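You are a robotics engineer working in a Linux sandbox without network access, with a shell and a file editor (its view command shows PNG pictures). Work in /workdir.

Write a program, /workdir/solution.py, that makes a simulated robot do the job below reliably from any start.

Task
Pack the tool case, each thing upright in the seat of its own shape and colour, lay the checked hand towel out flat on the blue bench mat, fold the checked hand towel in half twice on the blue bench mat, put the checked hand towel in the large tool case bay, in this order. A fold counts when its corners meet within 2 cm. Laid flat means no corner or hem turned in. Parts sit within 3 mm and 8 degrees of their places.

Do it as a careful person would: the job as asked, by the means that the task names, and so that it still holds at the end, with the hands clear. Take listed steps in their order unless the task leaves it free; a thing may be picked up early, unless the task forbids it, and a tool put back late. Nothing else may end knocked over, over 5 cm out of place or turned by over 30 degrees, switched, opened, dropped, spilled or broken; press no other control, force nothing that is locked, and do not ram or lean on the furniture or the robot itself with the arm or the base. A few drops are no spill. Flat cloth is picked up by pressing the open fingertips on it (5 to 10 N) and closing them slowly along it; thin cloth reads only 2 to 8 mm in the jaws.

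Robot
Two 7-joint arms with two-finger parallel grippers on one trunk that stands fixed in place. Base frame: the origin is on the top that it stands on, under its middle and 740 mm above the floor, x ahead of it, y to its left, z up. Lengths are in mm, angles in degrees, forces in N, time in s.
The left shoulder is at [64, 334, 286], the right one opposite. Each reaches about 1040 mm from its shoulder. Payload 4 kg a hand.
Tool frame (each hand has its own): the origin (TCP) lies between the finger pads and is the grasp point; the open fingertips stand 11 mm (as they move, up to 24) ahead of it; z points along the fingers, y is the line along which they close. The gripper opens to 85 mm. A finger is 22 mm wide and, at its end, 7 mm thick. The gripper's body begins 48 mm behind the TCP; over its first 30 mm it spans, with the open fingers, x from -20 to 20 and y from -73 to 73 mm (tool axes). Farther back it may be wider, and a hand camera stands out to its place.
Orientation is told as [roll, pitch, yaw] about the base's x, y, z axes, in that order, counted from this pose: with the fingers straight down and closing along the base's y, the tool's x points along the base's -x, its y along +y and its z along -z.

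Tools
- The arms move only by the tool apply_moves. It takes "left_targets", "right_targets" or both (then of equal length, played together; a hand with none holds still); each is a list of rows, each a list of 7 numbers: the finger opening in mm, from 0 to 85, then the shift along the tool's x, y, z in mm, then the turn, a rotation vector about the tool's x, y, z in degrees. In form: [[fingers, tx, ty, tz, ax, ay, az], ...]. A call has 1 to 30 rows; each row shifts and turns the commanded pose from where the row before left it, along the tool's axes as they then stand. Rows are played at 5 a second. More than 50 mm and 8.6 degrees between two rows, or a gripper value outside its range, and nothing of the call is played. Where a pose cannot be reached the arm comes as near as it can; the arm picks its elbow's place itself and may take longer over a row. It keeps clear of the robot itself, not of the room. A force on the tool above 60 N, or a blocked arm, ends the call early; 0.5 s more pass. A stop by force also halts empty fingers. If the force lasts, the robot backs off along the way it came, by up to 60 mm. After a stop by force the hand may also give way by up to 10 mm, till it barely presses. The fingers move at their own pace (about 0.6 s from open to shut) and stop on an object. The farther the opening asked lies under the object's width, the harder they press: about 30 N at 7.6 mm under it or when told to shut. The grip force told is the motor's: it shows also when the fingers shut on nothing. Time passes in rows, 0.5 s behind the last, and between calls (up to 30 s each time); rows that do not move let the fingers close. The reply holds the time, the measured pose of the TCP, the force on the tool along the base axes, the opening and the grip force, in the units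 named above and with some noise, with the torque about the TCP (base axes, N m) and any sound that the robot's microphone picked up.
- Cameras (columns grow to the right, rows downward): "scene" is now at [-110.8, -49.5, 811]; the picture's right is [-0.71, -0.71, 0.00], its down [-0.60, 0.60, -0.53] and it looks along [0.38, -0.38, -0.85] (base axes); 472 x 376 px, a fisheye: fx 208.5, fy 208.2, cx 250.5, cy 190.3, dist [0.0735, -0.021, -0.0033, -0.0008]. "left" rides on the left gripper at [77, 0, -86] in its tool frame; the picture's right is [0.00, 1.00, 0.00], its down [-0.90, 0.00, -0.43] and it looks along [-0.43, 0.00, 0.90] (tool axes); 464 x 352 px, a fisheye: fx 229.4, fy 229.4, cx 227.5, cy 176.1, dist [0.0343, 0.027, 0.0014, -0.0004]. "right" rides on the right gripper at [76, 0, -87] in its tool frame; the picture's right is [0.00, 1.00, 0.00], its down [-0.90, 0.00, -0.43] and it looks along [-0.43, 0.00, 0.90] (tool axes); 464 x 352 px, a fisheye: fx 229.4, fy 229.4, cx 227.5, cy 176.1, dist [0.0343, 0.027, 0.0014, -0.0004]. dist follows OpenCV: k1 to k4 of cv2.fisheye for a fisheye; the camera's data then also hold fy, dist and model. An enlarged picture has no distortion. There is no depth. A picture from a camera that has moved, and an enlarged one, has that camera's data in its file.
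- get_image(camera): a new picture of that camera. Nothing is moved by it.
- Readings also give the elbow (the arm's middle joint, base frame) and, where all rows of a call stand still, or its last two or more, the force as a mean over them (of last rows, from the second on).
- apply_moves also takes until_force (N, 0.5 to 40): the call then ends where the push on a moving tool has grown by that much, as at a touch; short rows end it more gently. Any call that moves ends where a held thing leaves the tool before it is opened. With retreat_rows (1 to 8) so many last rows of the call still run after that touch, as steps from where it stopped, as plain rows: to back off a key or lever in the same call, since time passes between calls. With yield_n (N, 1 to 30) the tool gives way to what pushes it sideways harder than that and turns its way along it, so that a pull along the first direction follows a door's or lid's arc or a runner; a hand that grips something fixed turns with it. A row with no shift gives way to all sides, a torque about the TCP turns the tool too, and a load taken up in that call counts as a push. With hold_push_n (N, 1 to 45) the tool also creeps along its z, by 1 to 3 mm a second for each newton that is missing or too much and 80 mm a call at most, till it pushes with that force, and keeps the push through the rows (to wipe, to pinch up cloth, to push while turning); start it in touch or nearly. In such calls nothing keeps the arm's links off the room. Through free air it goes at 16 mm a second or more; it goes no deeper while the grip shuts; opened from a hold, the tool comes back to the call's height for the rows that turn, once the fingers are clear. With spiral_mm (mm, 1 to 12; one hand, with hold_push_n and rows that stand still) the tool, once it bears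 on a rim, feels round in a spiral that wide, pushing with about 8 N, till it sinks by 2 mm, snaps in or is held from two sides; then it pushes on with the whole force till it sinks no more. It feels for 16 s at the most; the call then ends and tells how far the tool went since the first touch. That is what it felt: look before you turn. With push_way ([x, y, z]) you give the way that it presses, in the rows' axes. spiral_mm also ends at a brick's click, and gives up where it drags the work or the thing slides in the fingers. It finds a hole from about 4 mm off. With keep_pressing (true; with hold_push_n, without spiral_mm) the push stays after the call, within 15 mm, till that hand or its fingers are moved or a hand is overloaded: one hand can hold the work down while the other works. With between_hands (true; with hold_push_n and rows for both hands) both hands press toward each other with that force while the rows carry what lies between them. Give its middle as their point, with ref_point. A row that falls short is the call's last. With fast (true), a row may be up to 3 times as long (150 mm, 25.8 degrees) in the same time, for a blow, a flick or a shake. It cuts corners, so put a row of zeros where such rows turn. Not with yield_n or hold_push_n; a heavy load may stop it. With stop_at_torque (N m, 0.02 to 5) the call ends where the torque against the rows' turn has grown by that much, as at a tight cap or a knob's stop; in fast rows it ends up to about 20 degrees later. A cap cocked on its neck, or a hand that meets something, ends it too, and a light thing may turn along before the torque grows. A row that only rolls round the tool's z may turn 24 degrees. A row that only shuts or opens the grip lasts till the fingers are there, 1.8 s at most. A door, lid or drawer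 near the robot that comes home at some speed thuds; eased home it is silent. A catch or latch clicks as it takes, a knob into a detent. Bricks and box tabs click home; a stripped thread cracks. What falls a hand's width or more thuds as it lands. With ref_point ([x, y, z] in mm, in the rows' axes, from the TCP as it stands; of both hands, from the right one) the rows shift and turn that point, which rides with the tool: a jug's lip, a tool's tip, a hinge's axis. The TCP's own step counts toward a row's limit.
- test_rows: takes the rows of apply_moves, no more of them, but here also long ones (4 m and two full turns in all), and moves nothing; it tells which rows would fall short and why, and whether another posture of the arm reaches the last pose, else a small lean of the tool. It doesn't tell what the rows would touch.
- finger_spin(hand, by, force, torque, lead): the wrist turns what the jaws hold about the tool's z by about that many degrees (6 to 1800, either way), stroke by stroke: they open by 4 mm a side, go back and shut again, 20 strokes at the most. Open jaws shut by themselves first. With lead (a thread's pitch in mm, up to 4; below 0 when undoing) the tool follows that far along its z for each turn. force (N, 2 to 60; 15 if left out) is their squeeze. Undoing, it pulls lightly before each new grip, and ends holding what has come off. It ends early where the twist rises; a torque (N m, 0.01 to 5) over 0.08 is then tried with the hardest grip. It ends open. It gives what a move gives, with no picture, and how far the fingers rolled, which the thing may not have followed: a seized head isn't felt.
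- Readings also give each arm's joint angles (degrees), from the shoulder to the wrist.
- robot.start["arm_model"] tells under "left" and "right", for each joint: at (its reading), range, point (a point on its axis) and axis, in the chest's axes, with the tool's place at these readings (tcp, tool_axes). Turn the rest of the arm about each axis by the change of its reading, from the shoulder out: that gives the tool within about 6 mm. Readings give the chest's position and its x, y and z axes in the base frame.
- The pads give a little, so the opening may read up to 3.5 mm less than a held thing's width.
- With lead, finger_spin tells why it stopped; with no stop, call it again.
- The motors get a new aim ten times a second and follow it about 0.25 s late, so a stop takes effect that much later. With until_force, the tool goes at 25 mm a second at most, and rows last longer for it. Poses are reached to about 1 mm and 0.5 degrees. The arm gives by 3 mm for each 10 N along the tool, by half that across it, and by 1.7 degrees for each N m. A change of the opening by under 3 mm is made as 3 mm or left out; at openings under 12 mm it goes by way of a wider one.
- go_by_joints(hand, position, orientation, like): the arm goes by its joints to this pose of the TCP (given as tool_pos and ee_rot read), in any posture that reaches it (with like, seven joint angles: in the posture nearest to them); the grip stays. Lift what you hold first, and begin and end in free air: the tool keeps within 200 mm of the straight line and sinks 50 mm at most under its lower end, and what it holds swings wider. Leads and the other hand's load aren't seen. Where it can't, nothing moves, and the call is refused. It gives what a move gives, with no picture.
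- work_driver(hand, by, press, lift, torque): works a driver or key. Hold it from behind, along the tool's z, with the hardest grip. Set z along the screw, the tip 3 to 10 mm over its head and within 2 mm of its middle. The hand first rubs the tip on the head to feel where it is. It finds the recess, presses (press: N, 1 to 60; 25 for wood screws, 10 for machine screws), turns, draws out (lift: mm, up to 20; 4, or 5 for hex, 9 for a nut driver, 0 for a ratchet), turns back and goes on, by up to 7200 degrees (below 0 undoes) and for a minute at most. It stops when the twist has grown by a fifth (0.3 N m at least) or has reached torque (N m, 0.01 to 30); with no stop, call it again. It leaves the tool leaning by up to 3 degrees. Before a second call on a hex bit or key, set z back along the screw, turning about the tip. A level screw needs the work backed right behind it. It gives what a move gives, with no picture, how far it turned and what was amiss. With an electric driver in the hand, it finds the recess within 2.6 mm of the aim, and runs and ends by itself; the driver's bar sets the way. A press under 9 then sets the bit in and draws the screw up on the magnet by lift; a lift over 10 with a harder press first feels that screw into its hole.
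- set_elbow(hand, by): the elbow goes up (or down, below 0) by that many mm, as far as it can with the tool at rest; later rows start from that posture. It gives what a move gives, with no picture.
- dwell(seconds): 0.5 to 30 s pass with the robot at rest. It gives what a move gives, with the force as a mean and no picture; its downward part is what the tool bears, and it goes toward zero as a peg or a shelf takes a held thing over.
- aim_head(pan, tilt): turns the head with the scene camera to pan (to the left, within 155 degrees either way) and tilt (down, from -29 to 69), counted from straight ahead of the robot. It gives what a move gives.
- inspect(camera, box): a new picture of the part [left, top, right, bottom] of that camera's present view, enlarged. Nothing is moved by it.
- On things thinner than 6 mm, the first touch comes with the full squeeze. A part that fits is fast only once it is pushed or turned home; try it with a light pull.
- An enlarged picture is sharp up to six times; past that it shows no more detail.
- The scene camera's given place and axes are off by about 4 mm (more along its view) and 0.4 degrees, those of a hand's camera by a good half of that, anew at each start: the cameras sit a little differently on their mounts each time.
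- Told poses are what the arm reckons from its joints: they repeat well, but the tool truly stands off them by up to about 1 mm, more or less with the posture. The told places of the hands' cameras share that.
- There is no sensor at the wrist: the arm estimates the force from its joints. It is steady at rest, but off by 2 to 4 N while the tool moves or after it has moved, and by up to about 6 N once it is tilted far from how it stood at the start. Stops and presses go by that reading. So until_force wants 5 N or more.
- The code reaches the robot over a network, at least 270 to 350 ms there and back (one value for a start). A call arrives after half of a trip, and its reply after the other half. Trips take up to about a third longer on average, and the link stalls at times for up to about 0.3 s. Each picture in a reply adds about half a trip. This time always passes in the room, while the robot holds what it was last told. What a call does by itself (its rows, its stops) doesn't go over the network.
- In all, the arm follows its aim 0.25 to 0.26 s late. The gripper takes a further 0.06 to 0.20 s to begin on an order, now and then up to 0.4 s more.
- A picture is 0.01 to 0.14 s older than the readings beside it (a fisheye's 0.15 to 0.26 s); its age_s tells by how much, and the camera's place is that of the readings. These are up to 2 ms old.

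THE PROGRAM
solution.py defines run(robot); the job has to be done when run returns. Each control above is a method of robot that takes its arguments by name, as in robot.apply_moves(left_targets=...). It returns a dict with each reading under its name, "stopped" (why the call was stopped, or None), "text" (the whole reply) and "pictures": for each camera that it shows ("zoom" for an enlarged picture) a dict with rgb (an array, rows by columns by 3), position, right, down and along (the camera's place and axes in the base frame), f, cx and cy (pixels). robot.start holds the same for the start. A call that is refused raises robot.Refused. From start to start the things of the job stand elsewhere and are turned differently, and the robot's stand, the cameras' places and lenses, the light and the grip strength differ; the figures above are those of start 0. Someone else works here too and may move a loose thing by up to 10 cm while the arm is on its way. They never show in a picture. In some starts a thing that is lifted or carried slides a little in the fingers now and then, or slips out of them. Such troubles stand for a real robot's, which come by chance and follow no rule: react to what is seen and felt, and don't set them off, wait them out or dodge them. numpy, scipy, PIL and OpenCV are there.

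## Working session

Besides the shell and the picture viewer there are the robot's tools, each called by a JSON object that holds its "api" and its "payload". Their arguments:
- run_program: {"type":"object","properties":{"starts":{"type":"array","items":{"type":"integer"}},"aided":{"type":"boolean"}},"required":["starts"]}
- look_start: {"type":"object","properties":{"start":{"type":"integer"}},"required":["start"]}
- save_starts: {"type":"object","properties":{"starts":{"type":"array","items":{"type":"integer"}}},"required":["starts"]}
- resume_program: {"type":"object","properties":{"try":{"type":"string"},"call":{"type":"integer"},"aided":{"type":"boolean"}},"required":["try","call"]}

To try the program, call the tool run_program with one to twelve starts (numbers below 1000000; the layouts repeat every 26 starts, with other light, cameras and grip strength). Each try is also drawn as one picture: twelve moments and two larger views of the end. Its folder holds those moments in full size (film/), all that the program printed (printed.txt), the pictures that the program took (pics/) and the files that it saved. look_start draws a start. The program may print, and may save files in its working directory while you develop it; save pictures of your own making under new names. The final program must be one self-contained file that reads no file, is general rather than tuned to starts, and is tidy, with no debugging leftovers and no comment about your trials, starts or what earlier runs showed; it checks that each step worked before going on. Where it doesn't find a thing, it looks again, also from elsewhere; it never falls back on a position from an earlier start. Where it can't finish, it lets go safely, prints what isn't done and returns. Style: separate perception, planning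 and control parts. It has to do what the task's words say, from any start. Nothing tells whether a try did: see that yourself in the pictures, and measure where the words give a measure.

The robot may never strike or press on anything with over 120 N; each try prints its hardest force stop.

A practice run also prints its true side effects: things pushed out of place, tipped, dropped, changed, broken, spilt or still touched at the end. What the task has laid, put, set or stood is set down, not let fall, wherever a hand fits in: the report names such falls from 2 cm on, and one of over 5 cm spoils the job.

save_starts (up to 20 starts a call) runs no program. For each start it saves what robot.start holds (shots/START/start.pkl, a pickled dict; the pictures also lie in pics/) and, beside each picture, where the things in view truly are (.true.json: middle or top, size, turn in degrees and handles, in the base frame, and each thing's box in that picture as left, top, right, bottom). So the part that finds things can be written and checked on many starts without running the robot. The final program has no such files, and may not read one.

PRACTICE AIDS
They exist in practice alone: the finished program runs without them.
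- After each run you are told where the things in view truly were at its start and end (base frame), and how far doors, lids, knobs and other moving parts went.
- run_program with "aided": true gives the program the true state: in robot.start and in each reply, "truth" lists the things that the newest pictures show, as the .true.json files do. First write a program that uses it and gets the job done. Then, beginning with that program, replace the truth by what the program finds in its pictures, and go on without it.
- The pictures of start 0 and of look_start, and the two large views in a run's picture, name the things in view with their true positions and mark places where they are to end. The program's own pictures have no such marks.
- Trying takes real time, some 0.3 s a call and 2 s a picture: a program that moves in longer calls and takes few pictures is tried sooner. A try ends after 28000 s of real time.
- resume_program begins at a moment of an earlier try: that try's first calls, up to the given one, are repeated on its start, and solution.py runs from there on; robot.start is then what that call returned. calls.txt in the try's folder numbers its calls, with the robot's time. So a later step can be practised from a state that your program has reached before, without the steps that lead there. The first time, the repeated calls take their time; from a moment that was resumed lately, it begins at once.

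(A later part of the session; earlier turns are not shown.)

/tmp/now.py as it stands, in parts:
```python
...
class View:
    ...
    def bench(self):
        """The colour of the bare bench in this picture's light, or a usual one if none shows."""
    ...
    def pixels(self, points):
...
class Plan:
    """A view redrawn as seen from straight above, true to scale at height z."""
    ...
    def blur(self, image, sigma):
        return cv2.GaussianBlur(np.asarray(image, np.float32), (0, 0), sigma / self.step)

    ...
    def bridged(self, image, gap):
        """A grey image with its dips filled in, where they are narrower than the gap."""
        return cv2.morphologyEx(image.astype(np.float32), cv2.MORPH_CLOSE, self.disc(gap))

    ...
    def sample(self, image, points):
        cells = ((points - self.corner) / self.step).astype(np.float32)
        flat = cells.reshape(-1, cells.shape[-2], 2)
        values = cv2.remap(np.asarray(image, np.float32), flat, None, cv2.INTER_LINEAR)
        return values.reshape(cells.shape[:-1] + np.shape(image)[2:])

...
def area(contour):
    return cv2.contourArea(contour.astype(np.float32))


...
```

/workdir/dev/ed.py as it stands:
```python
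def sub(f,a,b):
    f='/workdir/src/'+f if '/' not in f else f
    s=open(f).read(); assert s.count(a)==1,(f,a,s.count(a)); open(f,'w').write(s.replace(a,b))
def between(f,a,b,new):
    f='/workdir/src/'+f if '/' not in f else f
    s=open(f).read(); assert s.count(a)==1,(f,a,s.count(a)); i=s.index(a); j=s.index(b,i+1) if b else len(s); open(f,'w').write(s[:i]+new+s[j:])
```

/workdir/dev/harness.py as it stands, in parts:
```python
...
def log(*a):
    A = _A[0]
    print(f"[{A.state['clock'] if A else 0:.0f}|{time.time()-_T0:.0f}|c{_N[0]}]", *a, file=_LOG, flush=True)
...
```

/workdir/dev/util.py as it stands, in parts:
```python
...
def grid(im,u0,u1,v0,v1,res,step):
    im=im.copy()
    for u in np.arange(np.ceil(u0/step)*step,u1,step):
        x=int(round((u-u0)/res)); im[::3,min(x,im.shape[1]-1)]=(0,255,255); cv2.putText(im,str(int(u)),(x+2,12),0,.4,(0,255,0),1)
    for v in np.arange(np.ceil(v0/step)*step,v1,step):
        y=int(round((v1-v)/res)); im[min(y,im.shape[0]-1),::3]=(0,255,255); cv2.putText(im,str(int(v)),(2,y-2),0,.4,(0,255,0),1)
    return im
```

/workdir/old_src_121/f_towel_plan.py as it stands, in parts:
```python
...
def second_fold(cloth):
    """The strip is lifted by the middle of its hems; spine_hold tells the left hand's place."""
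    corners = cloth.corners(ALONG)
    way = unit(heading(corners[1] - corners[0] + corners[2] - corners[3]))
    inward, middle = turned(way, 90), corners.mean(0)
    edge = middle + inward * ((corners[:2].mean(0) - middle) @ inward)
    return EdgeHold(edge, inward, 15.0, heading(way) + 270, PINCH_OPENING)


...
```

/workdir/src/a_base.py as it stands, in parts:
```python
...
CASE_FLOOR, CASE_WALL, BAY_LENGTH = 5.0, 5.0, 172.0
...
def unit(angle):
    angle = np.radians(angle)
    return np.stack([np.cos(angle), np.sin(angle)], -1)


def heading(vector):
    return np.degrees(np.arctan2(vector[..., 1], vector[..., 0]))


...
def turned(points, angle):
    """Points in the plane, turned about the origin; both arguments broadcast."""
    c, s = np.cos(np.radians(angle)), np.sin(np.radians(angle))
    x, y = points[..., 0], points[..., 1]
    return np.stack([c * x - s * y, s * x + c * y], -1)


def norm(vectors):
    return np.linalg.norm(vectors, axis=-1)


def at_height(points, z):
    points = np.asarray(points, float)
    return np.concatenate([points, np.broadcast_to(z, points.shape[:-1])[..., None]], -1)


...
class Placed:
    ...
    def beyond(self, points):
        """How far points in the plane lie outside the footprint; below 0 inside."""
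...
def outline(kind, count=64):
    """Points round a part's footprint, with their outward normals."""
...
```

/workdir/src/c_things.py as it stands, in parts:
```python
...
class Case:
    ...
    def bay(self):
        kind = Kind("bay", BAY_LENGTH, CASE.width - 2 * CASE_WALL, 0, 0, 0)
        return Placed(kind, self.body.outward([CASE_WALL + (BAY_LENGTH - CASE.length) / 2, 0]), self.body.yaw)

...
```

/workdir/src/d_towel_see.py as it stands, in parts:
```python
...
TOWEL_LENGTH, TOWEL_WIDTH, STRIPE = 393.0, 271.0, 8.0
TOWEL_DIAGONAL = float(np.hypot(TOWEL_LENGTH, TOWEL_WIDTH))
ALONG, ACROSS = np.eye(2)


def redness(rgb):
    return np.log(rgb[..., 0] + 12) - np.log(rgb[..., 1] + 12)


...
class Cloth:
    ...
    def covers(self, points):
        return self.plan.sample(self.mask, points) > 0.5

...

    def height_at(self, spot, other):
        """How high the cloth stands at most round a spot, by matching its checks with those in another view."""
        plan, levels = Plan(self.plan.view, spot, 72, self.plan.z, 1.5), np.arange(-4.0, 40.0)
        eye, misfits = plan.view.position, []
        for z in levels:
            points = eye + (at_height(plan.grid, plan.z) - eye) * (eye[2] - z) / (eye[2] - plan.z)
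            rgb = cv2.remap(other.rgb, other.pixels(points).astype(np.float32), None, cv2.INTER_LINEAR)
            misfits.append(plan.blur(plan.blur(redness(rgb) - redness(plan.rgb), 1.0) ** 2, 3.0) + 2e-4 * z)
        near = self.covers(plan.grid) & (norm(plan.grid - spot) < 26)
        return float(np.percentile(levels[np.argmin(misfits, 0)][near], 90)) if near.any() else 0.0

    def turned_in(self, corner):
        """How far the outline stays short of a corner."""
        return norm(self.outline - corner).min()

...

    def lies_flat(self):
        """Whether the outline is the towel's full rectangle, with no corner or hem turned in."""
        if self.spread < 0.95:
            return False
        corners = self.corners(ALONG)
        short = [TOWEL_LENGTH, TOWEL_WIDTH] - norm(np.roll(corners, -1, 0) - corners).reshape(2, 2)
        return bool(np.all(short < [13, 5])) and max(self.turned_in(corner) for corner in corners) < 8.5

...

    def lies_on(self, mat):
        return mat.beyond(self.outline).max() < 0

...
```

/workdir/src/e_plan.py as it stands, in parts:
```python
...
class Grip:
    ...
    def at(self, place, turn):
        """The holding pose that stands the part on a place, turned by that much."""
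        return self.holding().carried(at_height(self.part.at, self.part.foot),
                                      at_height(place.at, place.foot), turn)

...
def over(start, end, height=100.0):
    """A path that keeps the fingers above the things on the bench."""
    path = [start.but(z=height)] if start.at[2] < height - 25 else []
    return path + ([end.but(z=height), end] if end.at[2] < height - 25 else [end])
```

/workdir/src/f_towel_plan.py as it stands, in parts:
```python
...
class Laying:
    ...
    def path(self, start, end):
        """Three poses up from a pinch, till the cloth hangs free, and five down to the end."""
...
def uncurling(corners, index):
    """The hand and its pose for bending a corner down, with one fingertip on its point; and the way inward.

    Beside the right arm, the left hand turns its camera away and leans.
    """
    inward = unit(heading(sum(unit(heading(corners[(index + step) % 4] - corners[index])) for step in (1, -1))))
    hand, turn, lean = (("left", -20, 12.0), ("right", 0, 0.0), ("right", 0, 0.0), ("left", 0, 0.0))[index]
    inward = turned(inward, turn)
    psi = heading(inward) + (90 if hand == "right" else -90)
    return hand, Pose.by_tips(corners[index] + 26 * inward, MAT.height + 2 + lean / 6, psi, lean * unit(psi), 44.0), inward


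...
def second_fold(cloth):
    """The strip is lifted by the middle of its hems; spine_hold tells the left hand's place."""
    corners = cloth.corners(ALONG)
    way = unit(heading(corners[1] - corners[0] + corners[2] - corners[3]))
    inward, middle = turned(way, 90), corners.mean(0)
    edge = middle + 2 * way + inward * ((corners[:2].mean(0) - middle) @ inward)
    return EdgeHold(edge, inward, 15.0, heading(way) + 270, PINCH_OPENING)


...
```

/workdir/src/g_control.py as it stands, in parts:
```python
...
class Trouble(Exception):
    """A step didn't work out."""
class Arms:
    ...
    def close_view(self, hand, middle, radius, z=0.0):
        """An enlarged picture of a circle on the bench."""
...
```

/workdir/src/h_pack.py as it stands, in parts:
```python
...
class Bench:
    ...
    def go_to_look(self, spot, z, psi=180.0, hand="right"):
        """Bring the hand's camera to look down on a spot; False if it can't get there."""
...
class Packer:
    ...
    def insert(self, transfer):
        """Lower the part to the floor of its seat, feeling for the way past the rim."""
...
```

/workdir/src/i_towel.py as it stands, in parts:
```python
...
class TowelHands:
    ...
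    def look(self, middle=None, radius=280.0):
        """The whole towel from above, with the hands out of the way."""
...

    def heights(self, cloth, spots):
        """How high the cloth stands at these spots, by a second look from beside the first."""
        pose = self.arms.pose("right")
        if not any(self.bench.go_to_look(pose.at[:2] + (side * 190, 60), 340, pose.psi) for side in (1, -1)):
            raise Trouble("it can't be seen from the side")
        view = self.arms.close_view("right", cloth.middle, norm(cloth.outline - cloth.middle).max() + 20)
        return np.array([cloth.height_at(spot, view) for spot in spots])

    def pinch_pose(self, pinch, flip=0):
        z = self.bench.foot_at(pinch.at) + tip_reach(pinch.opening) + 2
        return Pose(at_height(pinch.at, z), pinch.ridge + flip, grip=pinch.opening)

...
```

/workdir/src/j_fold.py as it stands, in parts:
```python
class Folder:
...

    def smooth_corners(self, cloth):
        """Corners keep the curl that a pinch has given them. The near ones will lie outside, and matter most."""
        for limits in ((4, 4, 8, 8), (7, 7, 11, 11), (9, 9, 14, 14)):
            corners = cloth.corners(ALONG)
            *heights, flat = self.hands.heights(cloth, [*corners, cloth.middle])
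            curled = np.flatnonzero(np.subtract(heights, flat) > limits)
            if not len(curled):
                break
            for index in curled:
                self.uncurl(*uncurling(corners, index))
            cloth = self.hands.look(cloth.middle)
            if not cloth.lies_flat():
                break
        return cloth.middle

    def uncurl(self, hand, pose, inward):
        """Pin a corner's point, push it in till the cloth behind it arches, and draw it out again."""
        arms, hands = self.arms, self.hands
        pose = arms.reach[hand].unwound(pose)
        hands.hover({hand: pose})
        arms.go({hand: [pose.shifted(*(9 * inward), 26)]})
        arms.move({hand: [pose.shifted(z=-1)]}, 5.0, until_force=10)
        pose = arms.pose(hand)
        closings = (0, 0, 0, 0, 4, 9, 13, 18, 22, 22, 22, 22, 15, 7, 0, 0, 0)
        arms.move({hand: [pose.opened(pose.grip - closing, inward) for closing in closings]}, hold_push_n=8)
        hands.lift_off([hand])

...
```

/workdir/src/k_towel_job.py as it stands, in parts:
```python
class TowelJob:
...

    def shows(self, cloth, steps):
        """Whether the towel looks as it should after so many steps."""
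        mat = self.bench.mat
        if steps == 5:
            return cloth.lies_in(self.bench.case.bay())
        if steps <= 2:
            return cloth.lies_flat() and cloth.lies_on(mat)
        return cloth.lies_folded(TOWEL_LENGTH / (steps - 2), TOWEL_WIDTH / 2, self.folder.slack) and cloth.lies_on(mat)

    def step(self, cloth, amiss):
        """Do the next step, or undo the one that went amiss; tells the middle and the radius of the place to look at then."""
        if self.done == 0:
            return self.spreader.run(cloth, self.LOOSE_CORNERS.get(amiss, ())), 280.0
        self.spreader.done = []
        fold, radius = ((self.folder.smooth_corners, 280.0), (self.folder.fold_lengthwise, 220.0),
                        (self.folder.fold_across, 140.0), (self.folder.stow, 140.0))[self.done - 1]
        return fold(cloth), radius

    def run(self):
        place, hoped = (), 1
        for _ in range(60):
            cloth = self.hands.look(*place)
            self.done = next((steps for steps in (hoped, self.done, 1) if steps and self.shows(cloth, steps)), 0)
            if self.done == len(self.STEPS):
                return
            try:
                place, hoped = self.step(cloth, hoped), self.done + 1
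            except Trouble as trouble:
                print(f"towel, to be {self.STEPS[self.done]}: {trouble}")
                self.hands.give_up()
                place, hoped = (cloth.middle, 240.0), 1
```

```bash
cd /workdir && cat src/a_base.py src/b_see.py
```

```text
"""Pack the tool case, then spread, fold and stow the checked hand towel.

All work is done in a bench frame that is found from the blue mat: it shares the
base frame's origin and z, and its first axis runs along the mat toward the case.
Lengths are in mm, angles in degrees, forces in N.
"""
from contextlib import suppress
from dataclasses import dataclass, replace
from functools import cached_property, lru_cache
from itertools import cycle, permutations, product

import cv2
import numpy as np
from scipy.ndimage import gaussian_filter1d, minimum_filter1d
from scipy.optimize import least_squares
from scipy.spatial.transform import Rotation


# =============================================================================
# The things of the job, and plain geometry
# =============================================================================

@dataclass(frozen=True)
class Kind:
    """A part: its footprint, its heights and how it and its seat look."""
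    name: str
    length: float
    width: float
    body: float          # height of the body that the fingers can hold
    height: float        # height with knob, posts or prongs
    coloured_from: float  # the part shows its own colour from this height up
    hue: float = None    # None for white and grey things
    spread: float = 13   # how far the hue strays with the light
    round: bool = False
    posts: bool = False  # gold posts on top
    pins: tuple = ()     # where posts or prongs stand
    bare: tuple = (0, 0)  # between these heights it shows bare metal
    bore: float = 0.0
    either_way: bool = False  # top and bottom look alike
    sure: float = 0.5    # from this score on, a fit of its attitude counts


KINDS = (
    Kind("meter battery", 46, 26, 17, 17, 0, hue=268, spread=24),
    Kind("tape roll", 50, 50, 19, 19, 0, hue=230, round=True, bore=34, either_way=True),
    Kind("flux tin", 38, 38, 22, 22, 16, hue=30, spread=14, round=True, bare=(0, 16), sure=0.43),
    Kind("fuse carton", 46, 26, 24, 24, 0, hue=128, spread=36),
    Kind("aerial splitter", 52, 30, 18, 28, 17, posts=True, pins=((-15, 0), (0, 0), (15, 0)), sure=0.95),
    Kind("solder reel", 28, 28, 30, 30, 28, hue=359, spread=16, round=True, bare=(2.5, 27.5), either_way=True),
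    Kind("signal finder", 82, 52, 28, 34, 0, hue=53, spread=15),
    Kind("power adaptor", 68, 40, 30, 46, 29, pins=((18, -9.5), (18, 9.5))),
)

MAT = Kind("bench mat", 456, 336, 3, 3, 0, hue=209)
CASE = Kind("tool case", 330, 250, 36, 36, 0)
CASE_FLOOR, CASE_WALL, BAY_LENGTH = 5.0, 5.0, 172.0
RIM_TOP, RIM_PLAY = 15.0, 1.5


def unit(angle):
    angle = np.radians(angle)
    return np.stack([np.cos(angle), np.sin(angle)], -1)


def heading(vector):
    return np.degrees(np.arctan2(vector[..., 1], vector[..., 0]))


def wrap(angle, period=360.0):
    return (angle + period / 2) % period - period / 2


def turned(points, angle):
    """Points in the plane, turned about the origin; both arguments broadcast."""
    c, s = np.cos(np.radians(angle)), np.sin(np.radians(angle))
    x, y = points[..., 0], points[..., 1]
    return np.stack([c * x - s * y, s * x + c * y], -1)


def norm(vectors):
    return np.linalg.norm(vectors, axis=-1)


def at_height(points, z):
    points = np.asarray(points, float)
    return np.concatenate([points, np.broadcast_to(z, points.shape[:-1])[..., None]], -1)


def about_z(angle):
    return Rotation.from_euler("z", angle, degrees=True).as_matrix()


@dataclass(eq=False)
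class Placed:
    """Where a part or its seat is: middle, direction of its length, height of its foot."""
    kind: Kind
    at: np.ndarray
    yaw: float = 0.0
    foot: float = 0.0
    score: float = 0.0

    def outward(self, points):
        """From the thing's own axes to the bench's."""
        return self.at + turned(np.asarray(points, float), self.yaw)

    def inward(self, points):
        return turned(points - self.at, -self.yaw)

    def corners(self):
        if self.kind.round:
            return self.outward(outline(self.kind, 16)[0])
        return self.outward(np.array([(1, 1), (-1, 1), (-1, -1), (1, -1)]) * [self.kind.length / 2, self.kind.width / 2])

    def beyond(self, points):
        """How far points in the plane lie outside the footprint; below 0 inside."""
        local = self.inward(points)
        if self.kind.round:
            return norm(local) - self.kind.length / 2
        over = np.abs(local) - np.array([self.kind.length, self.kind.width]) / 2
        return norm(np.maximum(over, 0)) + np.minimum(over.max(-1), 0)


def outline(kind, count=64):
    """Points round a part's footprint, with their outward normals."""
    if kind.round:
        normals = unit(np.arange(count) * 360.0 / count)
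        return normals * kind.length / 2, normals
    half = np.array([kind.length, kind.width]) / 2
    points, normals = [], []
    for axis in (0, 1):
        share = half[1 - axis] / half.sum()
        along = np.linspace(-1, 1, max(4, round(count * share / 2))) * (half[1 - axis] - 3)
        for sign in (-1, 1):
            normal = np.eye(2)[axis] * sign
            points.append(normal * half + np.outer(along, np.eye(2)[1 - axis]))
            normals.append(np.tile(normal, (len(along), 1)))
    return np.vstack(points), np.vstack(normals)


@dataclass(frozen=True, eq=False)
class Pose:
    """A hand's pose and opening.

    psi is the way that the hand's camera looks; it is not wrapped, so it also tells how
    far the wrist is wound. lean is the way and the angle of the fingers off straight down.
    """
    at: np.ndarray
    psi: float
    lean: np.ndarray = (0.0, 0.0)
    grip: float = 85.0

    @staticmethod
    def of(vector):
        return Pose(vector[:3], vector[3], vector[4:6], vector[6])

    @staticmethod
    def by_axes(at, axes, grip):
        lean = unit(heading(axes[:2, 2])) * np.degrees(np.arccos(np.clip(-axes[2, 2], -1, 1)))
        spin = FINGERS_DOWN @ Pose(at, 0.0, lean).axes().T @ axes @ FINGERS_DOWN
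        return Pose(at, heading(spin[:2, 0]), lean, grip)

    @staticmethod
    def by_tips(point, z, psi, lean=(0.0, 0.0), grip=0.0):
        """The pose that has the middle of the fingertips over a point, at this height."""
        return Pose(at_height(point, z), psi, np.array(lean, float), grip).backed(tip_reach(grip))

    def tips(self):
        return self.backed(-tip_reach(self.grip)).at

    def vector(self):
        return np.array([*self.at, self.psi, *self.lean, self.grip], float)

    def axes(self):
        tilt = Rotation.from_rotvec([self.lean[1], -self.lean[0], 0], degrees=True).as_matrix()
        return tilt @ about_z(self.psi) @ FINGERS_DOWN

    def but(self, z=None, **changes):
        pose = replace(self, **changes)
        return pose if z is None else replace(pose, at=at_height(pose.at[:2], z))

    def shifted(self, x=0.0, y=0.0, z=0.0):
        return self.but(at=np.add(self.at, [x, y, z]))

    def backed(self, distance):
        return self.but(at=self.at - distance * self.axes()[:, 2])

    def opened(self, grip, still):
        """The pose with another opening and the fingertips as low; the finger that stands this way stays put."""
        pose = self.backed(tip_reach(grip) - tip_reach(self.grip))
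        return pose.shifted(*(still * (self.grip - grip) / 2)).but(grip=grip)

    def carried(self, source, target, turn):
        """The pose that takes what is held from one foot point to another, upright."""
        return self.but(at=target + about_z(turn) @ (self.at - source), psi=self.psi + turn,
                        lean=turned(np.asarray(self.lean, float), turn))


HANDS = ("left", "right")
FINGERS_DOWN = np.diag([-1.0, 1.0, -1.0])
HAND_CAMERA = np.array([75.7, 0.0, -86.2])


def tip_reach(opening):
    """How far the fingertips stand ahead of the TCP: they swing forward as they close."""
    return 11 + 0.93 * (np.sqrt(57.15 ** 2 - (opening / 2 - 5) ** 2) - 43.1)


# =============================================================================
# Perception: pictures and plan views
# =============================================================================

class View:
    """A picture with its camera's place and axes (right, down, along) in the bench frame.

    in_the_way holds clouds of points, each round a solid that hides what lies behind it.
    """

    def __init__(self, picture, position, axes, in_the_way=()):
        self.picture, self.position, self.axes, self.in_the_way = picture, position, axes, in_the_way
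        self.wide = picture.get("model") == "fisheye"

    @cached_property
    def clear(self):
        clear = np.zeros(self.rgb.shape[:2], np.uint8)
        clear[3:-3, 3:-3] = 1
        for solid in self.in_the_way:
            hull = cv2.convexHull(np.clip(self.pixels(solid), -9000, 9000).astype(np.int32))
            cv2.fillConvexPoly(clear, hull, 0)
            cv2.polylines(clear, [hull], True, 0, int(self.picture["f"] / 18))
        return clear > 0

    @cached_property
    def rgb(self):
        return np.ascontiguousarray(self.picture["rgb"], np.float32)

    @cached_property
    def bench(self):
        """The colour of the bare bench in this picture's light, or a usual one if none shows."""
        small = self.rgb[::4, ::4]
        warmth, light = chroma(small)[..., 0], brightness(small)
        bare = (light > np.percentile(light, 95) - 0.4) & (warmth > 0.03) & (warmth < 0.45)
        if bare.mean() < (0.04 if self.wide else 0.17):
            return np.float32([[[1.0, 0.92, 0.76]]]) * np.percentile(small.max(-1), 97)
        return np.median(small[bare], 0)[None, None]

    def corrected(self, error):
        turn = Rotation.from_rotvec(error[3:], degrees=True).as_matrix()
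        return View(self.picture, self.position + self.axes @ error[:3], self.axes @ turn, self.in_the_way)

    def pixels(self, points):
        x, y, z = np.moveaxis((points - self.position) @ self.axes, -1, 0)
        lens = self.picture
        if self.wide:
            radius = np.hypot(x, y) + 1e-9
            angle = np.arctan2(radius, z)
            bent = angle * (1 + sum(k * angle ** (2 * i + 2) for i, k in enumerate(lens["dist"])))
            scale = np.where(angle < 1.2, bent, 3 * angle) / radius
        else:
            scale = 1 / np.maximum(z, 1e-3)
        return np.stack([lens["cx"] + lens["f"] * x * scale,
                         lens["cy"] + lens.get("fy", lens["f"]) * y * scale], -1)

    def shows(self, points):
        last = np.array(self.clear.shape[::-1]) - 1
        columns, rows = np.moveaxis(np.clip(self.pixels(points), 0, last).astype(int), -1, 0)
        return self.clear[rows, columns]


class Plan:
    """A view redrawn as seen from straight above, true to scale at height z."""

    def __init__(self, view, middle, size, z, step):
        self.view, self.z, self.step = view, z, step
        self.corner = np.asarray(middle, float) - np.asarray(size) / 2
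        columns, rows = np.ceil(np.broadcast_to(size, 2) / step).astype(int)
        self.grid = self.corner + step * np.stack(np.meshgrid(np.arange(columns), np.arange(rows)), -1)
        points = at_height(self.grid, z)
        pixels = view.pixels(points).astype(np.float32)
        self.rgb = cv2.remap(view.rgb, pixels, None, cv2.INTER_LINEAR, borderMode=cv2.BORDER_REPLICATE)
        self.seen = view.shows(points)

    def blur(self, image, sigma):
        return cv2.GaussianBlur(np.asarray(image, np.float32), (0, 0), sigma / self.step)

    def disc(self, diameter):
        size = int(diameter / self.step) // 2 * 2 + 1
        return cv2.getStructuringElement(cv2.MORPH_ELLIPSE, (size, size))

    def closed(self, mask, gap):
        return cv2.morphologyEx(mask.astype(np.uint8), cv2.MORPH_CLOSE, self.disc(gap)) > 0

    def bridged(self, image, gap):
        """A grey image with its dips filled in, where they are narrower than the gap."""
        return cv2.morphologyEx(image.astype(np.float32), cv2.MORPH_CLOSE, self.disc(gap))

    def opened(self, mask, width):
        return cv2.morphologyEx(mask.astype(np.uint8), cv2.MORPH_OPEN, self.disc(width)) > 0

    def sample(self, image, points):
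        cells = ((points - self.corner) / self.step).astype(np.float32)
        flat = cells.reshape(-1, cells.shape[-2], 2)
        values = cv2.remap(np.asarray(image, np.float32), flat, None, cv2.INTER_LINEAR)
        return values.reshape(cells.shape[:-1] + np.shape(image)[2:])

    def where(self, points, z):
        """Where points that lie at another height show in this plan."""
        eye = self.view.position
        scale = (eye[2] - self.z) / (eye[2] - np.asarray(z, float))
        return eye[:2] + (points - eye[:2]) * scale[..., None]

    def blobs(self, mask, least_area):
        """Outer contours of a mask's patches, the largest first."""
        found, _ = cv2.findContours(mask.astype(np.uint8), cv2.RETR_EXTERNAL, cv2.CHAIN_APPROX_NONE)
        contours = [self.corner + self.step * c[:, 0].astype(float) for c in found]
        return sorted((c for c in contours if area(c) >= least_area), key=area, reverse=True)

    def filled(self, contour):
        mask = np.zeros(self.seen.shape, np.uint8)
        cv2.fillPoly(mask, [np.round((contour - self.corner) / self.step).astype(np.int32)], 1)
        return mask > 0


def area(contour):
    return cv2.contourArea(contour.astype(np.float32))


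def rectangle(contour):
    """Middle, length, width and direction of the smallest rectangle round a contour."""
    middle, (a, b), angle = cv2.minAreaRect(contour.astype(np.float32))
    return np.array(middle), max(a, b), min(a, b), wrap(angle if a >= b else angle + 90, 180)


def ramp(value, low, high):
    return np.clip((value - low) / (high - low), 0, 1)


def hue_likeness(rgb, hue, spread, least_saturation):
    h, s, v = cv2.split(cv2.cvtColor(rgb, cv2.COLOR_RGB2HSV))
    return (ramp(np.abs(wrap(h - hue)), spread + 4, spread - 4)
            * ramp(s, least_saturation - 0.07, least_saturation + 0.07) * ramp(v, 25, 50))


def brightness(rgb):
    return np.log(rgb.max(-1) + 12)


def saturation(rgb):
    return np.ptp(rgb, axis=-1) / (rgb.max(-1) + 1)


def chroma(rgb):
    """Two colour channels that shading leaves alone: warmth and greenness."""
    r, g, b = cv2.split(np.log(rgb + 12))
    return np.dstack([r - b, g - (r + b) / 2])


class Edges:
    """How strong an edge is, at any place of a plan and across any direction.

    With a single channel, only edges count at which it falls outward.
    """

    def __init__(self, plan, channels, sigma):
        smooth = plan.blur(channels, sigma) * (2.5 * sigma / plan.step / 2)
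        gx, gy = (cv2.Sobel(smooth, cv2.CV_32F, dx, 1 - dx, ksize=1) for dx in (1, 0))
        self.plan, self.signed = plan, smooth.ndim == 2
        layers = (gx, gy) if self.signed else ((gx * gx).sum(2), (gx * gy).sum(2), (gy * gy).sum(2))
        self.layers = np.dstack(layers) * cv2.erode(plan.seen.astype(np.uint8), plan.disc(3 * sigma))[..., None]

    def across(self, points, normals):
        values = self.plan.sample(self.layers, points)
        nx, ny = normals[..., 0], normals[..., 1]
        if self.signed:
            strength = np.maximum(-values[..., 0] * nx - values[..., 1] * ny, 0)
        else:
            excess = (values[..., 0] - values[..., 2]) * (nx * nx - ny * ny) + 4 * values[..., 1] * nx * ny
            strength = np.sqrt(np.maximum(excess, 0))
        return strength / (1 + strength)

    def ways(self):
        """Each cell's edge as a vector at twice its angle, of a length under 1."""
        xx, xy, yy = cv2.split(self.layers)
        total = xx + yy + 1e-6
        scale = 1 / (np.sqrt(total) + total)
        return (xx - yy) * scale, 2 * xy * scale


def best_pose(score, start, shift, turn, rounds=4):
    """Grid search, coarse to fine, for the (x, y, yaw) with the highest score."""
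    best = np.array(start, float)
    steps = np.array([shift, shift, turn], float)
    for _ in range(rounds):
        axes = [np.linspace(-s, s, 5) if s else np.zeros(1) for s in steps]
        poses = best + np.stack(np.meshgrid(*axes), -1).reshape(-1, 3)
        scores = score(poses)
        best, steps = poses[np.argmax(scores)], steps / 2.5
    return best, float(scores.max())
```

```bash
cd /workdir && cat src/g_control.py; cat dev/harness.py dev/lib.py dev/sum.py dev/ed.py
```

```text
# =============================================================================
# Control: arms and cameras
# =============================================================================

class Trouble(Exception):
    """A step didn't work out."""


class Arms:
    """Moves the hands to poses in the bench frame, and takes their cameras' pictures."""

    def __init__(self, robot):
        self.robot, self.state = robot, robot.start
        self.grip = {hand: 85.0 for hand in HANDS}
        self.camera_error = {hand: np.zeros(6) for hand in HANDS}
        self.cameras = {}
        self.set_frame(0.0)

    def set_frame(self, yaw):
        self.frame = about_z(yaw)
        start = self.robot.start
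        chest = (np.array(start["chest position"]) @ self.frame, self.frame.T @ np.array(start["chest axes"]).T)
        self.reach = {hand: Reach(start["arm_model"][hand], *chest) for hand in HANDS}
        self.psi = {}

    def pose(self, hand):
        """The hand's measured pose, with the opening that it was last told."""
        turn = Rotation.from_euler("xyz", self.state[hand + "_ee_rot"], degrees=True).as_matrix()
        pose = Pose.by_axes(np.array(self.state[hand + "_tool_pos"]) @ self.frame,
                            self.frame.T @ turn @ FINGERS_DOWN, self.grip[hand])
        if hand not in self.psi:
            return self.reach[hand].unwound(pose)
        return pose.but(psi=self.psi[hand] + wrap(pose.psi - self.psi[hand]))

    def width(self, hand):
        return self.state[hand + "_gripper_width"]

    def holds(self, hand):
        return self.state[hand + "_gripper_force"] > 5 and self.width(hand) > self.grip[hand] + 3

    def force(self, hand):
        return np.array(self.state[hand + "_contact_force"]) @ self.frame

    def _steps(self, paths, step, turn):
        """Waypoints cut into rows that both hands play together, each list led by the present pose."""
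        lines = {hand: [self.pose(hand).vector()] for hand in paths}
        for targets in zip(*paths.values()):
            changes = {hand: target.vector() - lines[hand][-1] for hand, target in zip(paths, targets)}
            count = max(max(norm(c[:3]) / step, (abs(c[3]) + norm(c[4:6])) / turn) for c in changes.values())
            count = max(1, int(np.ceil(count - 0.03)))
            for hand, change in changes.items():
                lines[hand] += list(lines[hand][-1] + np.outer(np.arange(1, count + 1) / count, change))
        return {hand: [Pose.of(vector) for vector in line] for hand, line in lines.items()}

    @staticmethod
    def _rows(poses):
        rows = []
        for before, after in zip(poses, poses[1:]):
            axes = before.axes()
            turn = Rotation.from_matrix(axes.T @ after.axes()).as_rotvec(degrees=True)
            rows.append([float(x) for x in (np.clip(after.grip, 0, 85), *((after.at - before.at) @ axes), *turn)])
        return rows

    def move(self, paths, step=45.0, **options):
        """Play each hand's list of poses; False if the move was stopped on the way."""
        lines = self._steps(paths, step, 8.0)
        count = len(next(iter(lines.values()))) - 1
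        for first in range(0, count, 30):
            chunk = {hand: line[first:first + 31] for hand, line in lines.items()}
            try:
                self.state = self.robot.apply_moves(
                    **{hand + "_targets": self._rows(poses) for hand, poses in chunk.items()}, **options)
            except self.robot.Refused as refusal:
                raise Trouble(f"a move was refused: {refusal}")
            for hand, poses in chunk.items():
                self.grip[hand], self.psi[hand] = poses[-1].grip, poses[len(poses) // 2].psi
            if self.state["stopped"]:
                return False
        return True

    def go(self, paths, step=45.0):
        """A move through free air."""
        if not self.move(paths, step):
            raise Trouble(f"a move was stopped: {self.state['stopped']}")

    def rest(self):
        self.state = self.robot.dwell(seconds=0.5)

    def settle(self, hand, pose):
        """Go to a pose, and once more if the hand comes to rest beside it."""
        for _ in range(3):
            self.go({hand: [pose]}, 25.0)
            now = self.pose(hand)
            if norm((now.at - pose.at)[:2]) < 0.8 and abs(now.psi - pose.psi) < 1:
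                break

    def let_go(self, hand):
        """Open the fingers a little and draw them back; what they still hold is first brought down."""
        if self.holds(hand):
            self.move({hand: [self.pose(hand).but(z=15)]}, 4.0, until_force=7)
        opened = self.pose(hand).but(grip=min(85.0, self.width(hand) + 8))
        back = opened.backed(20)
        self.move({hand: [opened] + over(back, back.but(z=max(opened.at[2], 110)))}, 25.0)
        self.move({hand: [self.pose(hand).but(grip=85)]})

    def take_posture(self, hand, joints):
        with suppress(self.robot.Refused):
            self.state = self.robot.go_by_joints(hand=hand, position=self.state[hand + "_tool_pos"],
                                                 orientation=self.state[hand + "_ee_rot"], like=joints)

    def raise_elbow(self, hand):
        """Undo what long ways leave behind: a wrist that has flipped over, and the elbow's sideways drift."""
        joints, pose = self.state[hand + "_joint angles"], self.pose(hand)
        if abs(joints[4]) > 90 and joints[5] < 0:
            self.move({hand: [pose.but(z=max(pose.at[2], 260))]})
            joints = self.state[hand + "_joint angles"]
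            self.take_posture(hand, [*joints[:4], wrap(joints[4] + 180), -joints[5], wrap(joints[6] + 180)])
            del self.psi[hand]
            self.move({hand: [self.reach[hand].unwound(pose)]})
        if abs(self.state[hand + "_joint angles"][2]) > 25:
            with suppress(self.robot.Refused):
                self.state = self.robot.set_elbow(hand=hand, by=150)

    def tuck_left_elbow(self):
        """Swing the left elbow toward the middle, away from the wall that it drifts to."""
        joints = list(self.state["left_joint angles"])
        if joints[2] < 14:
            joints[2] += 2.6 * (20 - joints[2])
            self.take_posture("left", joints)

    def can(self, paths):
        lines = self._steps(paths, 400.0, 45.0)
        try:
            reply = self.robot.test_rows(**{hand + "_targets": self._rows(line) for hand, line in lines.items()})
        except self.robot.Refused:
            return False
        return "fall short" not in reply["text"]

    def _view(self, picture, camera):
        axes = self.frame.T @ np.array([picture["right"], picture["down"], picture["along"]], float).T
        if camera not in HANDS:
            return View(picture, np.array(picture["position"]) @ self.frame, axes)
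        pose = self.pose(camera)
        solids = [pose.at + solid @ pose.axes().T for solid in hand_solids(round(self.width(camera)))[:5]]
        view = View(picture, pose.at + pose.axes() @ HAND_CAMERA, axes, solids)
        return view.corrected(self.camera_error[camera])

    def wide_view(self, camera):
        self.rest()
        view = self._view(self.robot.get_image(camera=camera)["pictures"][camera], camera)
        if camera in HANDS:
            self.cameras[camera] = (view.picture, self.pose(camera).axes().T @ view.axes)
        return view

    def camera_at(self, hand, pose):
        """The hand's camera as it would stand at a pose."""
        if hand not in self.cameras:
            self.wide_view(hand)
        picture, axes = self.cameras[hand]
        return View(picture, pose.at + pose.axes() @ HAND_CAMERA, pose.axes() @ axes)

    def close_view(self, hand, middle, radius, z=0.0):
        """An enlarged picture of a circle on the bench."""
        camera = self.camera_at(hand, self.pose(hand))
        size = np.array(camera.picture["rgb"].shape[1::-1])
        pixels = np.clip(camera.pixels(at_height(middle + radius * unit(np.arange(0, 360, 30)), z)), 0, size)
        side = np.clip(np.ptp(pixels, axis=0).max(), 60, 320)
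        corner = np.clip((pixels.min(0) + pixels.max(0) - side) / 2, 0, size - side)
        box = [int(x) for x in (*corner, *(corner + side))]
        self.rest()
        return self._view(self.robot.inspect(camera=hand, box=box)["pictures"]["zoom"], hand)


# ---------------------------------------------------------------- dev harness
import os, pickle, time, traceback, sys
np.set_printoptions(precision=1, suppress=True, linewidth=220)
cv2.setNumThreads(1)
START = int(os.getcwd().split('start')[-1]) if 'start' in os.getcwd() else 0
_LOG = open('log.txt', 'w'); _T0 = time.time(); _A = [None]; _N = [0]; TRUTH = {}
def log(*a):
    A = _A[0]
    print(f"[{A.state['clock'] if A else 0:.0f}|{time.time()-_T0:.0f}|c{_N[0]}]", *a, file=_LOG, flush=True)
_print = print
def print(*a, **k):
    _print(*a, **k)
    if 'file' not in k: log('PRINT', *a)
def _caller():
    f = sys._getframe(2); names = []
    while f and len(names) < 3:
        if f.f_code.co_name not in ('go', 'move', '_move', 'run', '<lambda>', '_w', 'dev'): names.append(f.f_code.co_name)
        f = f.f_back
    return '<'.join(names[:2])
class Spy:
    def __init__(s, r): s.r = r; s.start = r.start; s.Refused = r.Refused; s.last = None; s.note(r.start)
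    def note(s, o):
        for t in o.get('truth', None) or []: TRUTH[t['name']] = t
        s.last = o
    def __getattr__(s, n):
        f = getattr(s.r, n)
        def g(**k):
            _N[0] += 1
            o = f(**k); s.note(o); return o
        return g
_init = Arms.__init__
def _i(s, r): _init(s, r); _A[0] = s
Arms.__init__ = _i
_mv = Arms.move
def _move(s, paths, step=45.0, **o):
    ok = _mv(s, paths, step, **o)
    extra = [l for l in s.state['text'].split('\n') if l and not l.startswith(('clock', 'left_', 'right_', 'chest', 'head', 'left joints', 'right joints', 'truth'))]
    log(_caller(), *[f"{h[0]} {s.pose(h).vector()} e{(s.pose(h).vector()-paths[h][-1].vector())[:4]} w{s.width(h)} gf{s.state[h+'_gripper_force']} F{s.force(h)} j{np.round(s.state[h+'_joint angles']).astype(int).tolist()} el{(np.array(s.state[h+'_elbow'])@s.frame)[1]:.0f}" for h in paths], (s.state['stopped'] or '')[:90], *[e[:150] for e in extra if not e.startswith('stopped')])
    return ok
Arms.move = _move
_re = Arms.raise_elbow
def _r(s, h):
    a = s.state[h+'_joint angles']; _re(s, h); b = s.state[h+'_joint angles']
    if a is not b: log('elbow', h, np.round(a), np.round(b), s.pose(h).vector())
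Arms.raise_elbow = _r
_te = Arms.tuck_left_elbow
def _t(s):
    a = s.state['left_joint angles']; _te(s); b = s.state['left_joint angles']
    if a is not b: log('elbow tuck', np.round(a), np.round(b), s.pose('left').vector())
Arms.tuck_left_elbow = _t
_can = Arms.can
def _c(s, paths):
    ok = _can(s, paths)
    if not ok: log('cannot', _caller(), [p.vector().round().astype(int).tolist() for h in paths for p in paths[h][:3]], s.robot.last['text'][:260].replace('\n', ' '))
    return ok
Arms.can = _c
def tr(name):
    t = TRUTH.get(name)
    if not t: return None
    F = _A[0].frame
    if 'own_corners' in t: return np.array(t['own_corners']) @ F
    return np.r_[np.array(t['centre']) @ F, t['yaw'] - heading(F[:2, 0]) + (90 if name == 'fuse carton' else 0), t['tilt']]
os.makedirs('views', exist_ok=True)
def _wrapview(name):
    f = getattr(Arms, name)
    def _w(s, *a, **k):
        v = f(s, *a, **k); who = _caller(); fresh = {t['name']: t for t in s.robot.last.get('truth', None) or []}
        pickle.dump(dict(picture=v.picture, position=v.position, axes=v.axes, solids=v.in_the_way, truth=fresh, frame=s.frame, who=who, args=a, pose={h: s.pose(h).vector() for h in HANDS}), open(f'views/{_N[0]:04d}.pkl', 'wb'))
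        t = fresh.get('checked hand towel')
        log('view', who, a[0], *([np.round(tr(t['name'])).astype(int).tolist(), 'open', t['lies_open'], 'top', t['top_z']] if t and SHOW_TOWEL[0] else []))
        return v
    setattr(Arms, name, _w)
SHOW_TOWEL = [False]
_wrapview('wide_view'); _wrapview('close_view')
def _show(p):
    if not isinstance(p, Placed): return p
    t = tr(p.kind.name) if p.kind.name != 'bench mat' else None
    return f"{p.kind.name} {p.at} yaw {p.yaw:.1f} foot {p.foot:.1f} s{p.score:.2f}" + (f" TRUE {t} err {p.at-t[:2]} {wrap(p.yaw-t[3],180):.1f}" if t is not None else '')
def trace(name, show=_show, owner=None):
    f = getattr(owner, name) if owner else globals()[name]
    def _w(*a, **k):
        o = f(*a, **k)
        if o is not None and (owner or sys._getframe(1).f_code.co_name not in ('find_part', 'find_seats', '<dictcomp>', 'find_case') or name == 'mount_error'): log(' ', name, show(o))
        return o
    if owner: setattr(owner, name, _w)
    else: globals()[name] = _w
for _n in ('find_part', 'fit_thing', 'fit_seat', 'find_large'): trace(_n)
trace('find_seats', lambda o: [(k.name.split()[1], p.at.round(1).tolist(), round(p.score, 2)) for k, p in o.items()])
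trace('mount_error', lambda o: (o[0].round(2).tolist(), [(k.name.split()[1], p.round(1).tolist()) for k, p in o[1].items()]))
trace('plan', lambda t: f"{t.grip.part.kind.name} grip {t.grip.pose.vector()} -> {t.pose().vector()} cost {t.grip.cost:.1f}/{t.cost:.1f} seated {t.seated}", Packer)
_run = globals().get('run')
def run(robot):
    try: (globals().get('dev') or _run)(Spy(robot))
    except BaseException:
        log(traceback.format_exc()); _print(traceback.format_exc()[-130:])
    log('end, cpu', time.process_time())
RUN = int(os.path.basename(os.getcwd())[:3]) if 'start' in os.getcwd() else 0
import sys,pickle,glob,json,time,numpy as np,cv2
sys.path.insert(0,'/workdir/dev'); from util import B,load; from mont import mont
exec(''.join(open(f).read() for f in sorted(glob.glob('/workdir/src/*.py'))))
cv2.setNumThreads(1)
np.set_printoptions(precision=2,suppress=True,linewidth=200)
def V(p): return View(p,np.array(p['position'])@B,B.T@np.array([p['right'],p['down'],p['along']]).T)
def truth(T,k):
    t=T[k.name]; return np.r_[(np.array(t['centre'])@B)[:2],t['yaw']+45+(90 if k.name=='fuse carton' else 0)]
def u8(a): return np.clip(a,0,255).astype(np.uint8)[:,:,::-1].copy()
def LV(f):
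    d=pickle.load(open(f,'rb')); d['view']=View(d['picture'],d['position'],d['axes'],d['solids']); return d
def TR(d,name):
    t=d['truth'].get(name); F=d['frame']
    if not t: return None
    if 'own_corners' in t: return np.array(t['own_corners'])@F
    return np.r_[np.array(t['centre'])@F,t['yaw']-heading(F[:2,0])+(90 if name=='fuse carton' else 0),t['tilt']]
import sys,glob,re
for d in sorted(glob.glob(f'/workdir/runs/{sys.argv[1]}_*'),key=lambda d:int(d.split('start')[1])):
    o=[]
    for l in open(d+'/log.txt'):
        c=re.search(r'\|c(\d+)\]',l); c=c[1] if c else ''
        if 'PACKED' in l: o.append(f'P{l.split("PACKED ")[1][0]}@{c}')
        elif m:=re.search(r'  plan (near side|far side|side, over|near hem|far hem|diagonal|corner|heap|peel)',l): o.append({'near side':'N','far side':'F','side, over':'O','near hem':'h','far hem':'H','diagonal':'d','corner':'c','heap':'*','peel':'p'}[m[1]])
        elif '  slide' in l: o.append('S')
        elif 'PRINT towel' in l: o.append('!' if 'no cloth' in l else '?')
        elif m:=re.search(r'CORNERS step(\d) (\w)\w+ sides (\[.*?\])(.*gap3 (\d+) gap2 (\d+))?',l):
            if m[1] in '345': o.append(f" [{m[1]}{m[2]}{m[3].replace(' ','') if m[1]!='3' else ''} g{m[5]}/{m[6]}@{c}] ")
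            else: o.append(f'({m[1]}{m[2]})')
    print(d.split('start')[1],''.join(o))
def sub(f,a,b):
    f='/workdir/src/'+f if '/' not in f else f
    s=open(f).read(); assert s.count(a)==1,(f,a,s.count(a)); open(f,'w').write(s.replace(a,b))
def between(f,a,b,new):
    f='/workdir/src/'+f if '/' not in f else f
    s=open(f).read(); assert s.count(a)==1,(f,a,s.count(a)); i=s.index(a); j=s.index(b,i+1) if b else len(s); open(f,'w').write(s[:i]+new+s[j:])
```

```bash
cd /workdir && cp -r src old_src_122 && cat > /tmp/e1.py <<'EOF'
import sys; sys.path.insert(0,'/workdir/dev')
from ed import *
sub('f_towel_plan.py',"edge = middle + 2 * way + inward","edge = middle + inward")
between('d_towel_see.py',"    def height_at(self, spot, other):","    def turned_in(",'''    def height_at(self, spot, radius, other):
        """How high the cloth lies round a spot, by matching its checks with those in another view."""
        plan = Plan(self.plan.view, spot, 40, self.plan.z, 1.0)
        eye, weight = plan.view.position, np.exp(-(norm(plan.grid - spot) / radius) ** 2 / 2)

        def misfit(z):
            points = eye + (at_height(plan.grid, plan.z) - eye) * (eye[2] - z) / (eye[2] - plan.z)
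            rgb = cv2.remap(other.rgb, other.pixels(points).astype(np.float32), None, cv2.INTER_LINEAR)
            return np.sum(weight * plan.blur(redness(rgb) - redness(plan.rgb), 1.0) ** 2)

        return min(np.arange(-6.0, 36.0), key=misfit)

    def curls(self, other):
        """How far the points of the corners stand up from the flat cloth."""
        corners, points, flats = self.corners(ALONG), [], []
        for corner, inward in zip(corners, bisectors(corners)):
            point = self.outline[np.argmin(self.outline @ inward + 1000 * (norm(self.outline - corner) > 40))]
            points.append(self.height_at(point + inward, 2.5, other))
            flats.append(self.height_at(point + 60 * inward, 9.0, other))
        return np.array(points) - np.median(flats)

    def layer_edge(self, outward):
        """How dark a line shows where an upper layer stays short of the end that lies this way."""
        plan = self.plan
        light = np.log(plan.blur(plan.rgb[..., 0], 0.5) + 12)
        depth = cv2.distanceTransform(self.mask.astype(np.uint8), cv2.DIST_L2, 5) * plan.step
        dips = np.minimum(plan.bridged(light, 7) - light, 0.25) * (depth > 4)
        near_end = plan.grid @ outward > (self.outline @ outward).max() - 80
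        spots = plan.grid[near_end & (depth > 8) & self.covers(plan.grid + 13 * outward)]
        lines = (np.outer(np.arange(-18, 19), turned(outward, turn)) for turn in range(80, 101, 5))
        return max(plan.sample(dips, spots[:, None] + line).mean(1).max() for line in lines)

''')
sub('d_towel_see.py','''@dataclass(eq=False)
class Tip:''','''def bisectors(corners):
    """The way inward from each corner of a polygon."""
    return unit(heading(sum(unit(heading(np.roll(corners, step, 0) - corners)) for step in (1, -1))))


@dataclass(eq=False)
class Tip:''')
sub('f_towel_plan.py','''    inward = unit(heading(sum(unit(heading(corners[(index + step) % 4] - corners[index])) for step in (1, -1))))
    hand, turn, lean = (("left", -20, 12.0), ("right", 0, 0.0), ("right", 0, 0.0), ("left", 0, 0.0))[index]
    inward = turned(inward, turn)
''','''    hand, turn, lean = (("left", -20, 12.0), ("right", 0, 0.0))[index]
    inward = turned(bisectors(corners)[index], turn)
''')
sub('f_towel_plan.py',"for bending a corner down,","for bending a near corner down,")
between('i_towel.py',"    def heights(self, cloth, spots):","    def pinch_pose(",'''    def second_view(self, cloth):
        """Another picture of the towel, from beside the first."""
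        pose = self.arms.pose("right")
        if not any(self.bench.go_to_look(pose.at[:2] + (side * 190, 60), 340, pose.psi) for side in (1, -1)):
            raise Trouble("it can't be seen from the side")
        return self.arms.close_view("right", cloth.middle, norm(cloth.outline - cloth.middle).max() + 20)

''')
between('j_fold.py',"    def smooth_corners(self, cloth):","    def uncurl(",'''    def smooth_corners(self, cloth):
        """Corners keep the curl that a pinch has given them; the near ones will lie outside, and would turn over."""
        for limits in ((4, 5), (6, 7), (8, 9)):
            curled = np.flatnonzero(cloth.curls(self.hands.second_view(cloth))[:2] >= limits)
            if not len(curled):
                break
            for index in curled:
                self.uncurl(*uncurling(cloth.corners(ALONG), index))
            cloth = self.hands.look(cloth.middle)
            if not cloth.lies_flat(ARCHED_CORNER):
                break
        return cloth.middle

''')
between('d_towel_see.py',"    def lies_flat(self):","    def lies_on(",'''    def lies_flat(self, rounding):
        """Whether the outline is the towel's full rectangle, with no corner or hem turned in."""
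        if self.spread < 0.95:
            return False
        corners = self.corners(ALONG)
        short = [TOWEL_LENGTH, TOWEL_WIDTH] - norm(np.roll(corners, -1, 0) - corners).reshape(2, 2)
        return bool(np.all(short < [13, 5])) and max(self.turned_in(corner) for corner in corners) < rounding

    def lies_folded(self, length, over):
        """Whether the outline is a filled rectangle, half the towel wide; layers that are askew make it larger."""
        corners = self.corners(ALONG)
        sides = norm(np.roll(corners, -1, 0) - corners).reshape(2, 2)
        excess = sides[:, np.argsort(-sides.sum(0))] - [length, TOWEL_WIDTH / 2]
        return bool(np.all((excess > -12) & (excess < over))) and area(self.outline) > 0.93 * area(corners)

    def lies_in(self, bay, over):
        """Whether it lies within the bay's walls, folded in four and no longer than that makes it."""
        corners = self.corners(ALONG)
        length = norm(corners[[3, 2]] - corners[:2]).max()
        return (bay.beyond(self.outline).max() < CASE_WALL + 1 and 0.19 < self.spread < 0.30
                and length < TOWEL_LENGTH / 2 + over)

''')
sub('d_towel_see.py','''ALONG, ACROSS = np.eye(2)
''','''ALONG, ACROSS = np.eye(2)
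FLAT_CORNER, ARCHED_CORNER = 8.5, 12.0  # how far the outline may stay short of a corner that is not turned in
''')
between('k_towel_job.py',"    def shows(self, cloth, steps):","    def step(",'''    def shows(self, cloth, steps):
        """Whether the towel looks as it should after so many steps."""
        slack, darkest = self.folder.slack, 0.09 + 0.01 * self.folder.slack
        if steps == 5:
            return cloth.lies_in(self.bench.case.bay(), 10.5 + slack) and cloth.layer_edge(-ACROSS) < darkest
        if not cloth.lies_on(self.bench.mat):
            return False
        if steps == 4:
            return cloth.lies_folded(TOWEL_LENGTH / 2, np.add([8.0, 11.5], slack)) and cloth.layer_edge(ALONG) < darkest
        if steps == 3:
            return cloth.lies_folded(TOWEL_LENGTH, 11.5 + slack)
        return cloth.lies_flat(ARCHED_CORNER if steps == 2 or self.folder.attempts else FLAT_CORNER)

''')
sub('k_towel_job.py',"for _ in range(60):","for _ in range(120):")
EOF
python3 /tmp/e1.py && grep -n "gather" src/*.py && cat dev/st.py dev/cyc.py
```

```text
src/f_towel_plan.py:13:    """A place to gather the cloth, the way that the gathered ridge runs, and the tip that it goes by."""
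src/i_towel.py:107:    def gather(self, hand, push, inward=np.zeros(2)):
src/j_fold.py:55:        hands.gather("left", 11.0)
src/j_fold.py:60:            hands.gather("right", 24.0)
src/j_fold.py:78:        hands.gather("right", 25.0, hold.inward)
import sys,glob,re,numpy as np
def gap(q): return np.linalg.norm(q[:,None]-q[None],axis=2).max()
R={}
for d in sorted(glob.glob('/workdir/runs/*_start*')):
    if int(d.split('/')[-1][:3])<int(sys.argv[1]): continue
    try: L=open(d+'/log.txt').read().split('\n')
    except: continue
    at=[];o=None
    for l in L:
        if m:=re.search(r'\] (?:press|touch<\w+)<stow r \[(.*?)\]',l): p=np.array(m[1].split(),float); o=(int(p[6]),int(round(np.hypot(p[4],p[5]))))
        elif m:=re.search(r' AT stow (\w+) (\[\[.*\]\]) (.*)',l):
            at.append((m[1],np.array(eval(m[2])),eval(m[3])[1][0]))
            if m[1]=='release':
                if len(at)>2 and gap(at[0][1])<27:
                    q=at[-1][1]; r=q-np.median(q,0); i=np.argmax(np.linalg.norm(r,axis=1))
                    R.setdefault(o,[]).append(f"{d.split('/')[-1].replace('_start','/')}:{at[0][2]}/{at[-2][2]} {gap(at[0][1]):.0f}>{gap(q):.0f}"+(str(r[i].astype(int).tolist()).replace(' ','') if gap(q)>21 else ''))
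                at=[]
for k,v in R.items(): print(k,'; '.join(v))
import sys,glob,re,numpy as np
J=lambda x:str(x.tolist() if hasattr(x,'tolist') else x).replace(' ','')
def gap(q): return np.linalg.norm(q[:,None]-q[None],axis=2).max()
for r in sys.argv[1:]:
  for d in sorted(glob.glob(f'/workdir/runs/{r}_*'),key=lambda d:int(d.split('start')[1])):
    s='';W=[];order=None;last=None
    for l in open(d+'/log.txt'):
        if m:=re.search(r' AT (across|stow) (\w+) (\[\[.*\]\]) (.*)',l): W.append(eval(m[4])[1][0])
        elif m:=re.search(r'\|c(\d+)\] CORNERS step(\d) (\w)\w+ sides (\[.*?\]) (\[\[.*\]\]) gap3',l):
            q=np.array(eval(m[5])); k=int(m[2]); sd=eval(m[4])
            if last==m[1]: continue
            last=m[1]
            if k<=2 and m[3]=='T':
                c=q.mean(0); order=[int(np.argmax((q-c)[:,:2]@w)) for w in ((-1,-1),(-1,1),(1,1),(1,-1))]
                if k==1:
                    if '|' in s: print(s)
                    s=f"{d.split('/')[-1].replace('_start','/')}:{m[1]} z"+J(q[order,2])
                else: s+='>'+J(q[order,2])
            elif order and k==3: q=q[order]; s+=f" |{m[3]} {gap(q[:2]):.0f},{gap(q[2:]):.0f}"
            elif order and k>=4 and len(W)>3:
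                q=q[order]; rel=np.c_[q[:,:2]-np.median(q[:,:2],0),q[:,2]].round().astype(int)
                s+=f" |{m[3]} w{W[2] if k==4 else W[0]}/{W[-2]} G{gap(q):.0f}"+(f" {J(rel)[1:-1]} s{J(sd)}" if gap(q)>15 else '')
            W=[]
    if '|' in s: print(s)
```

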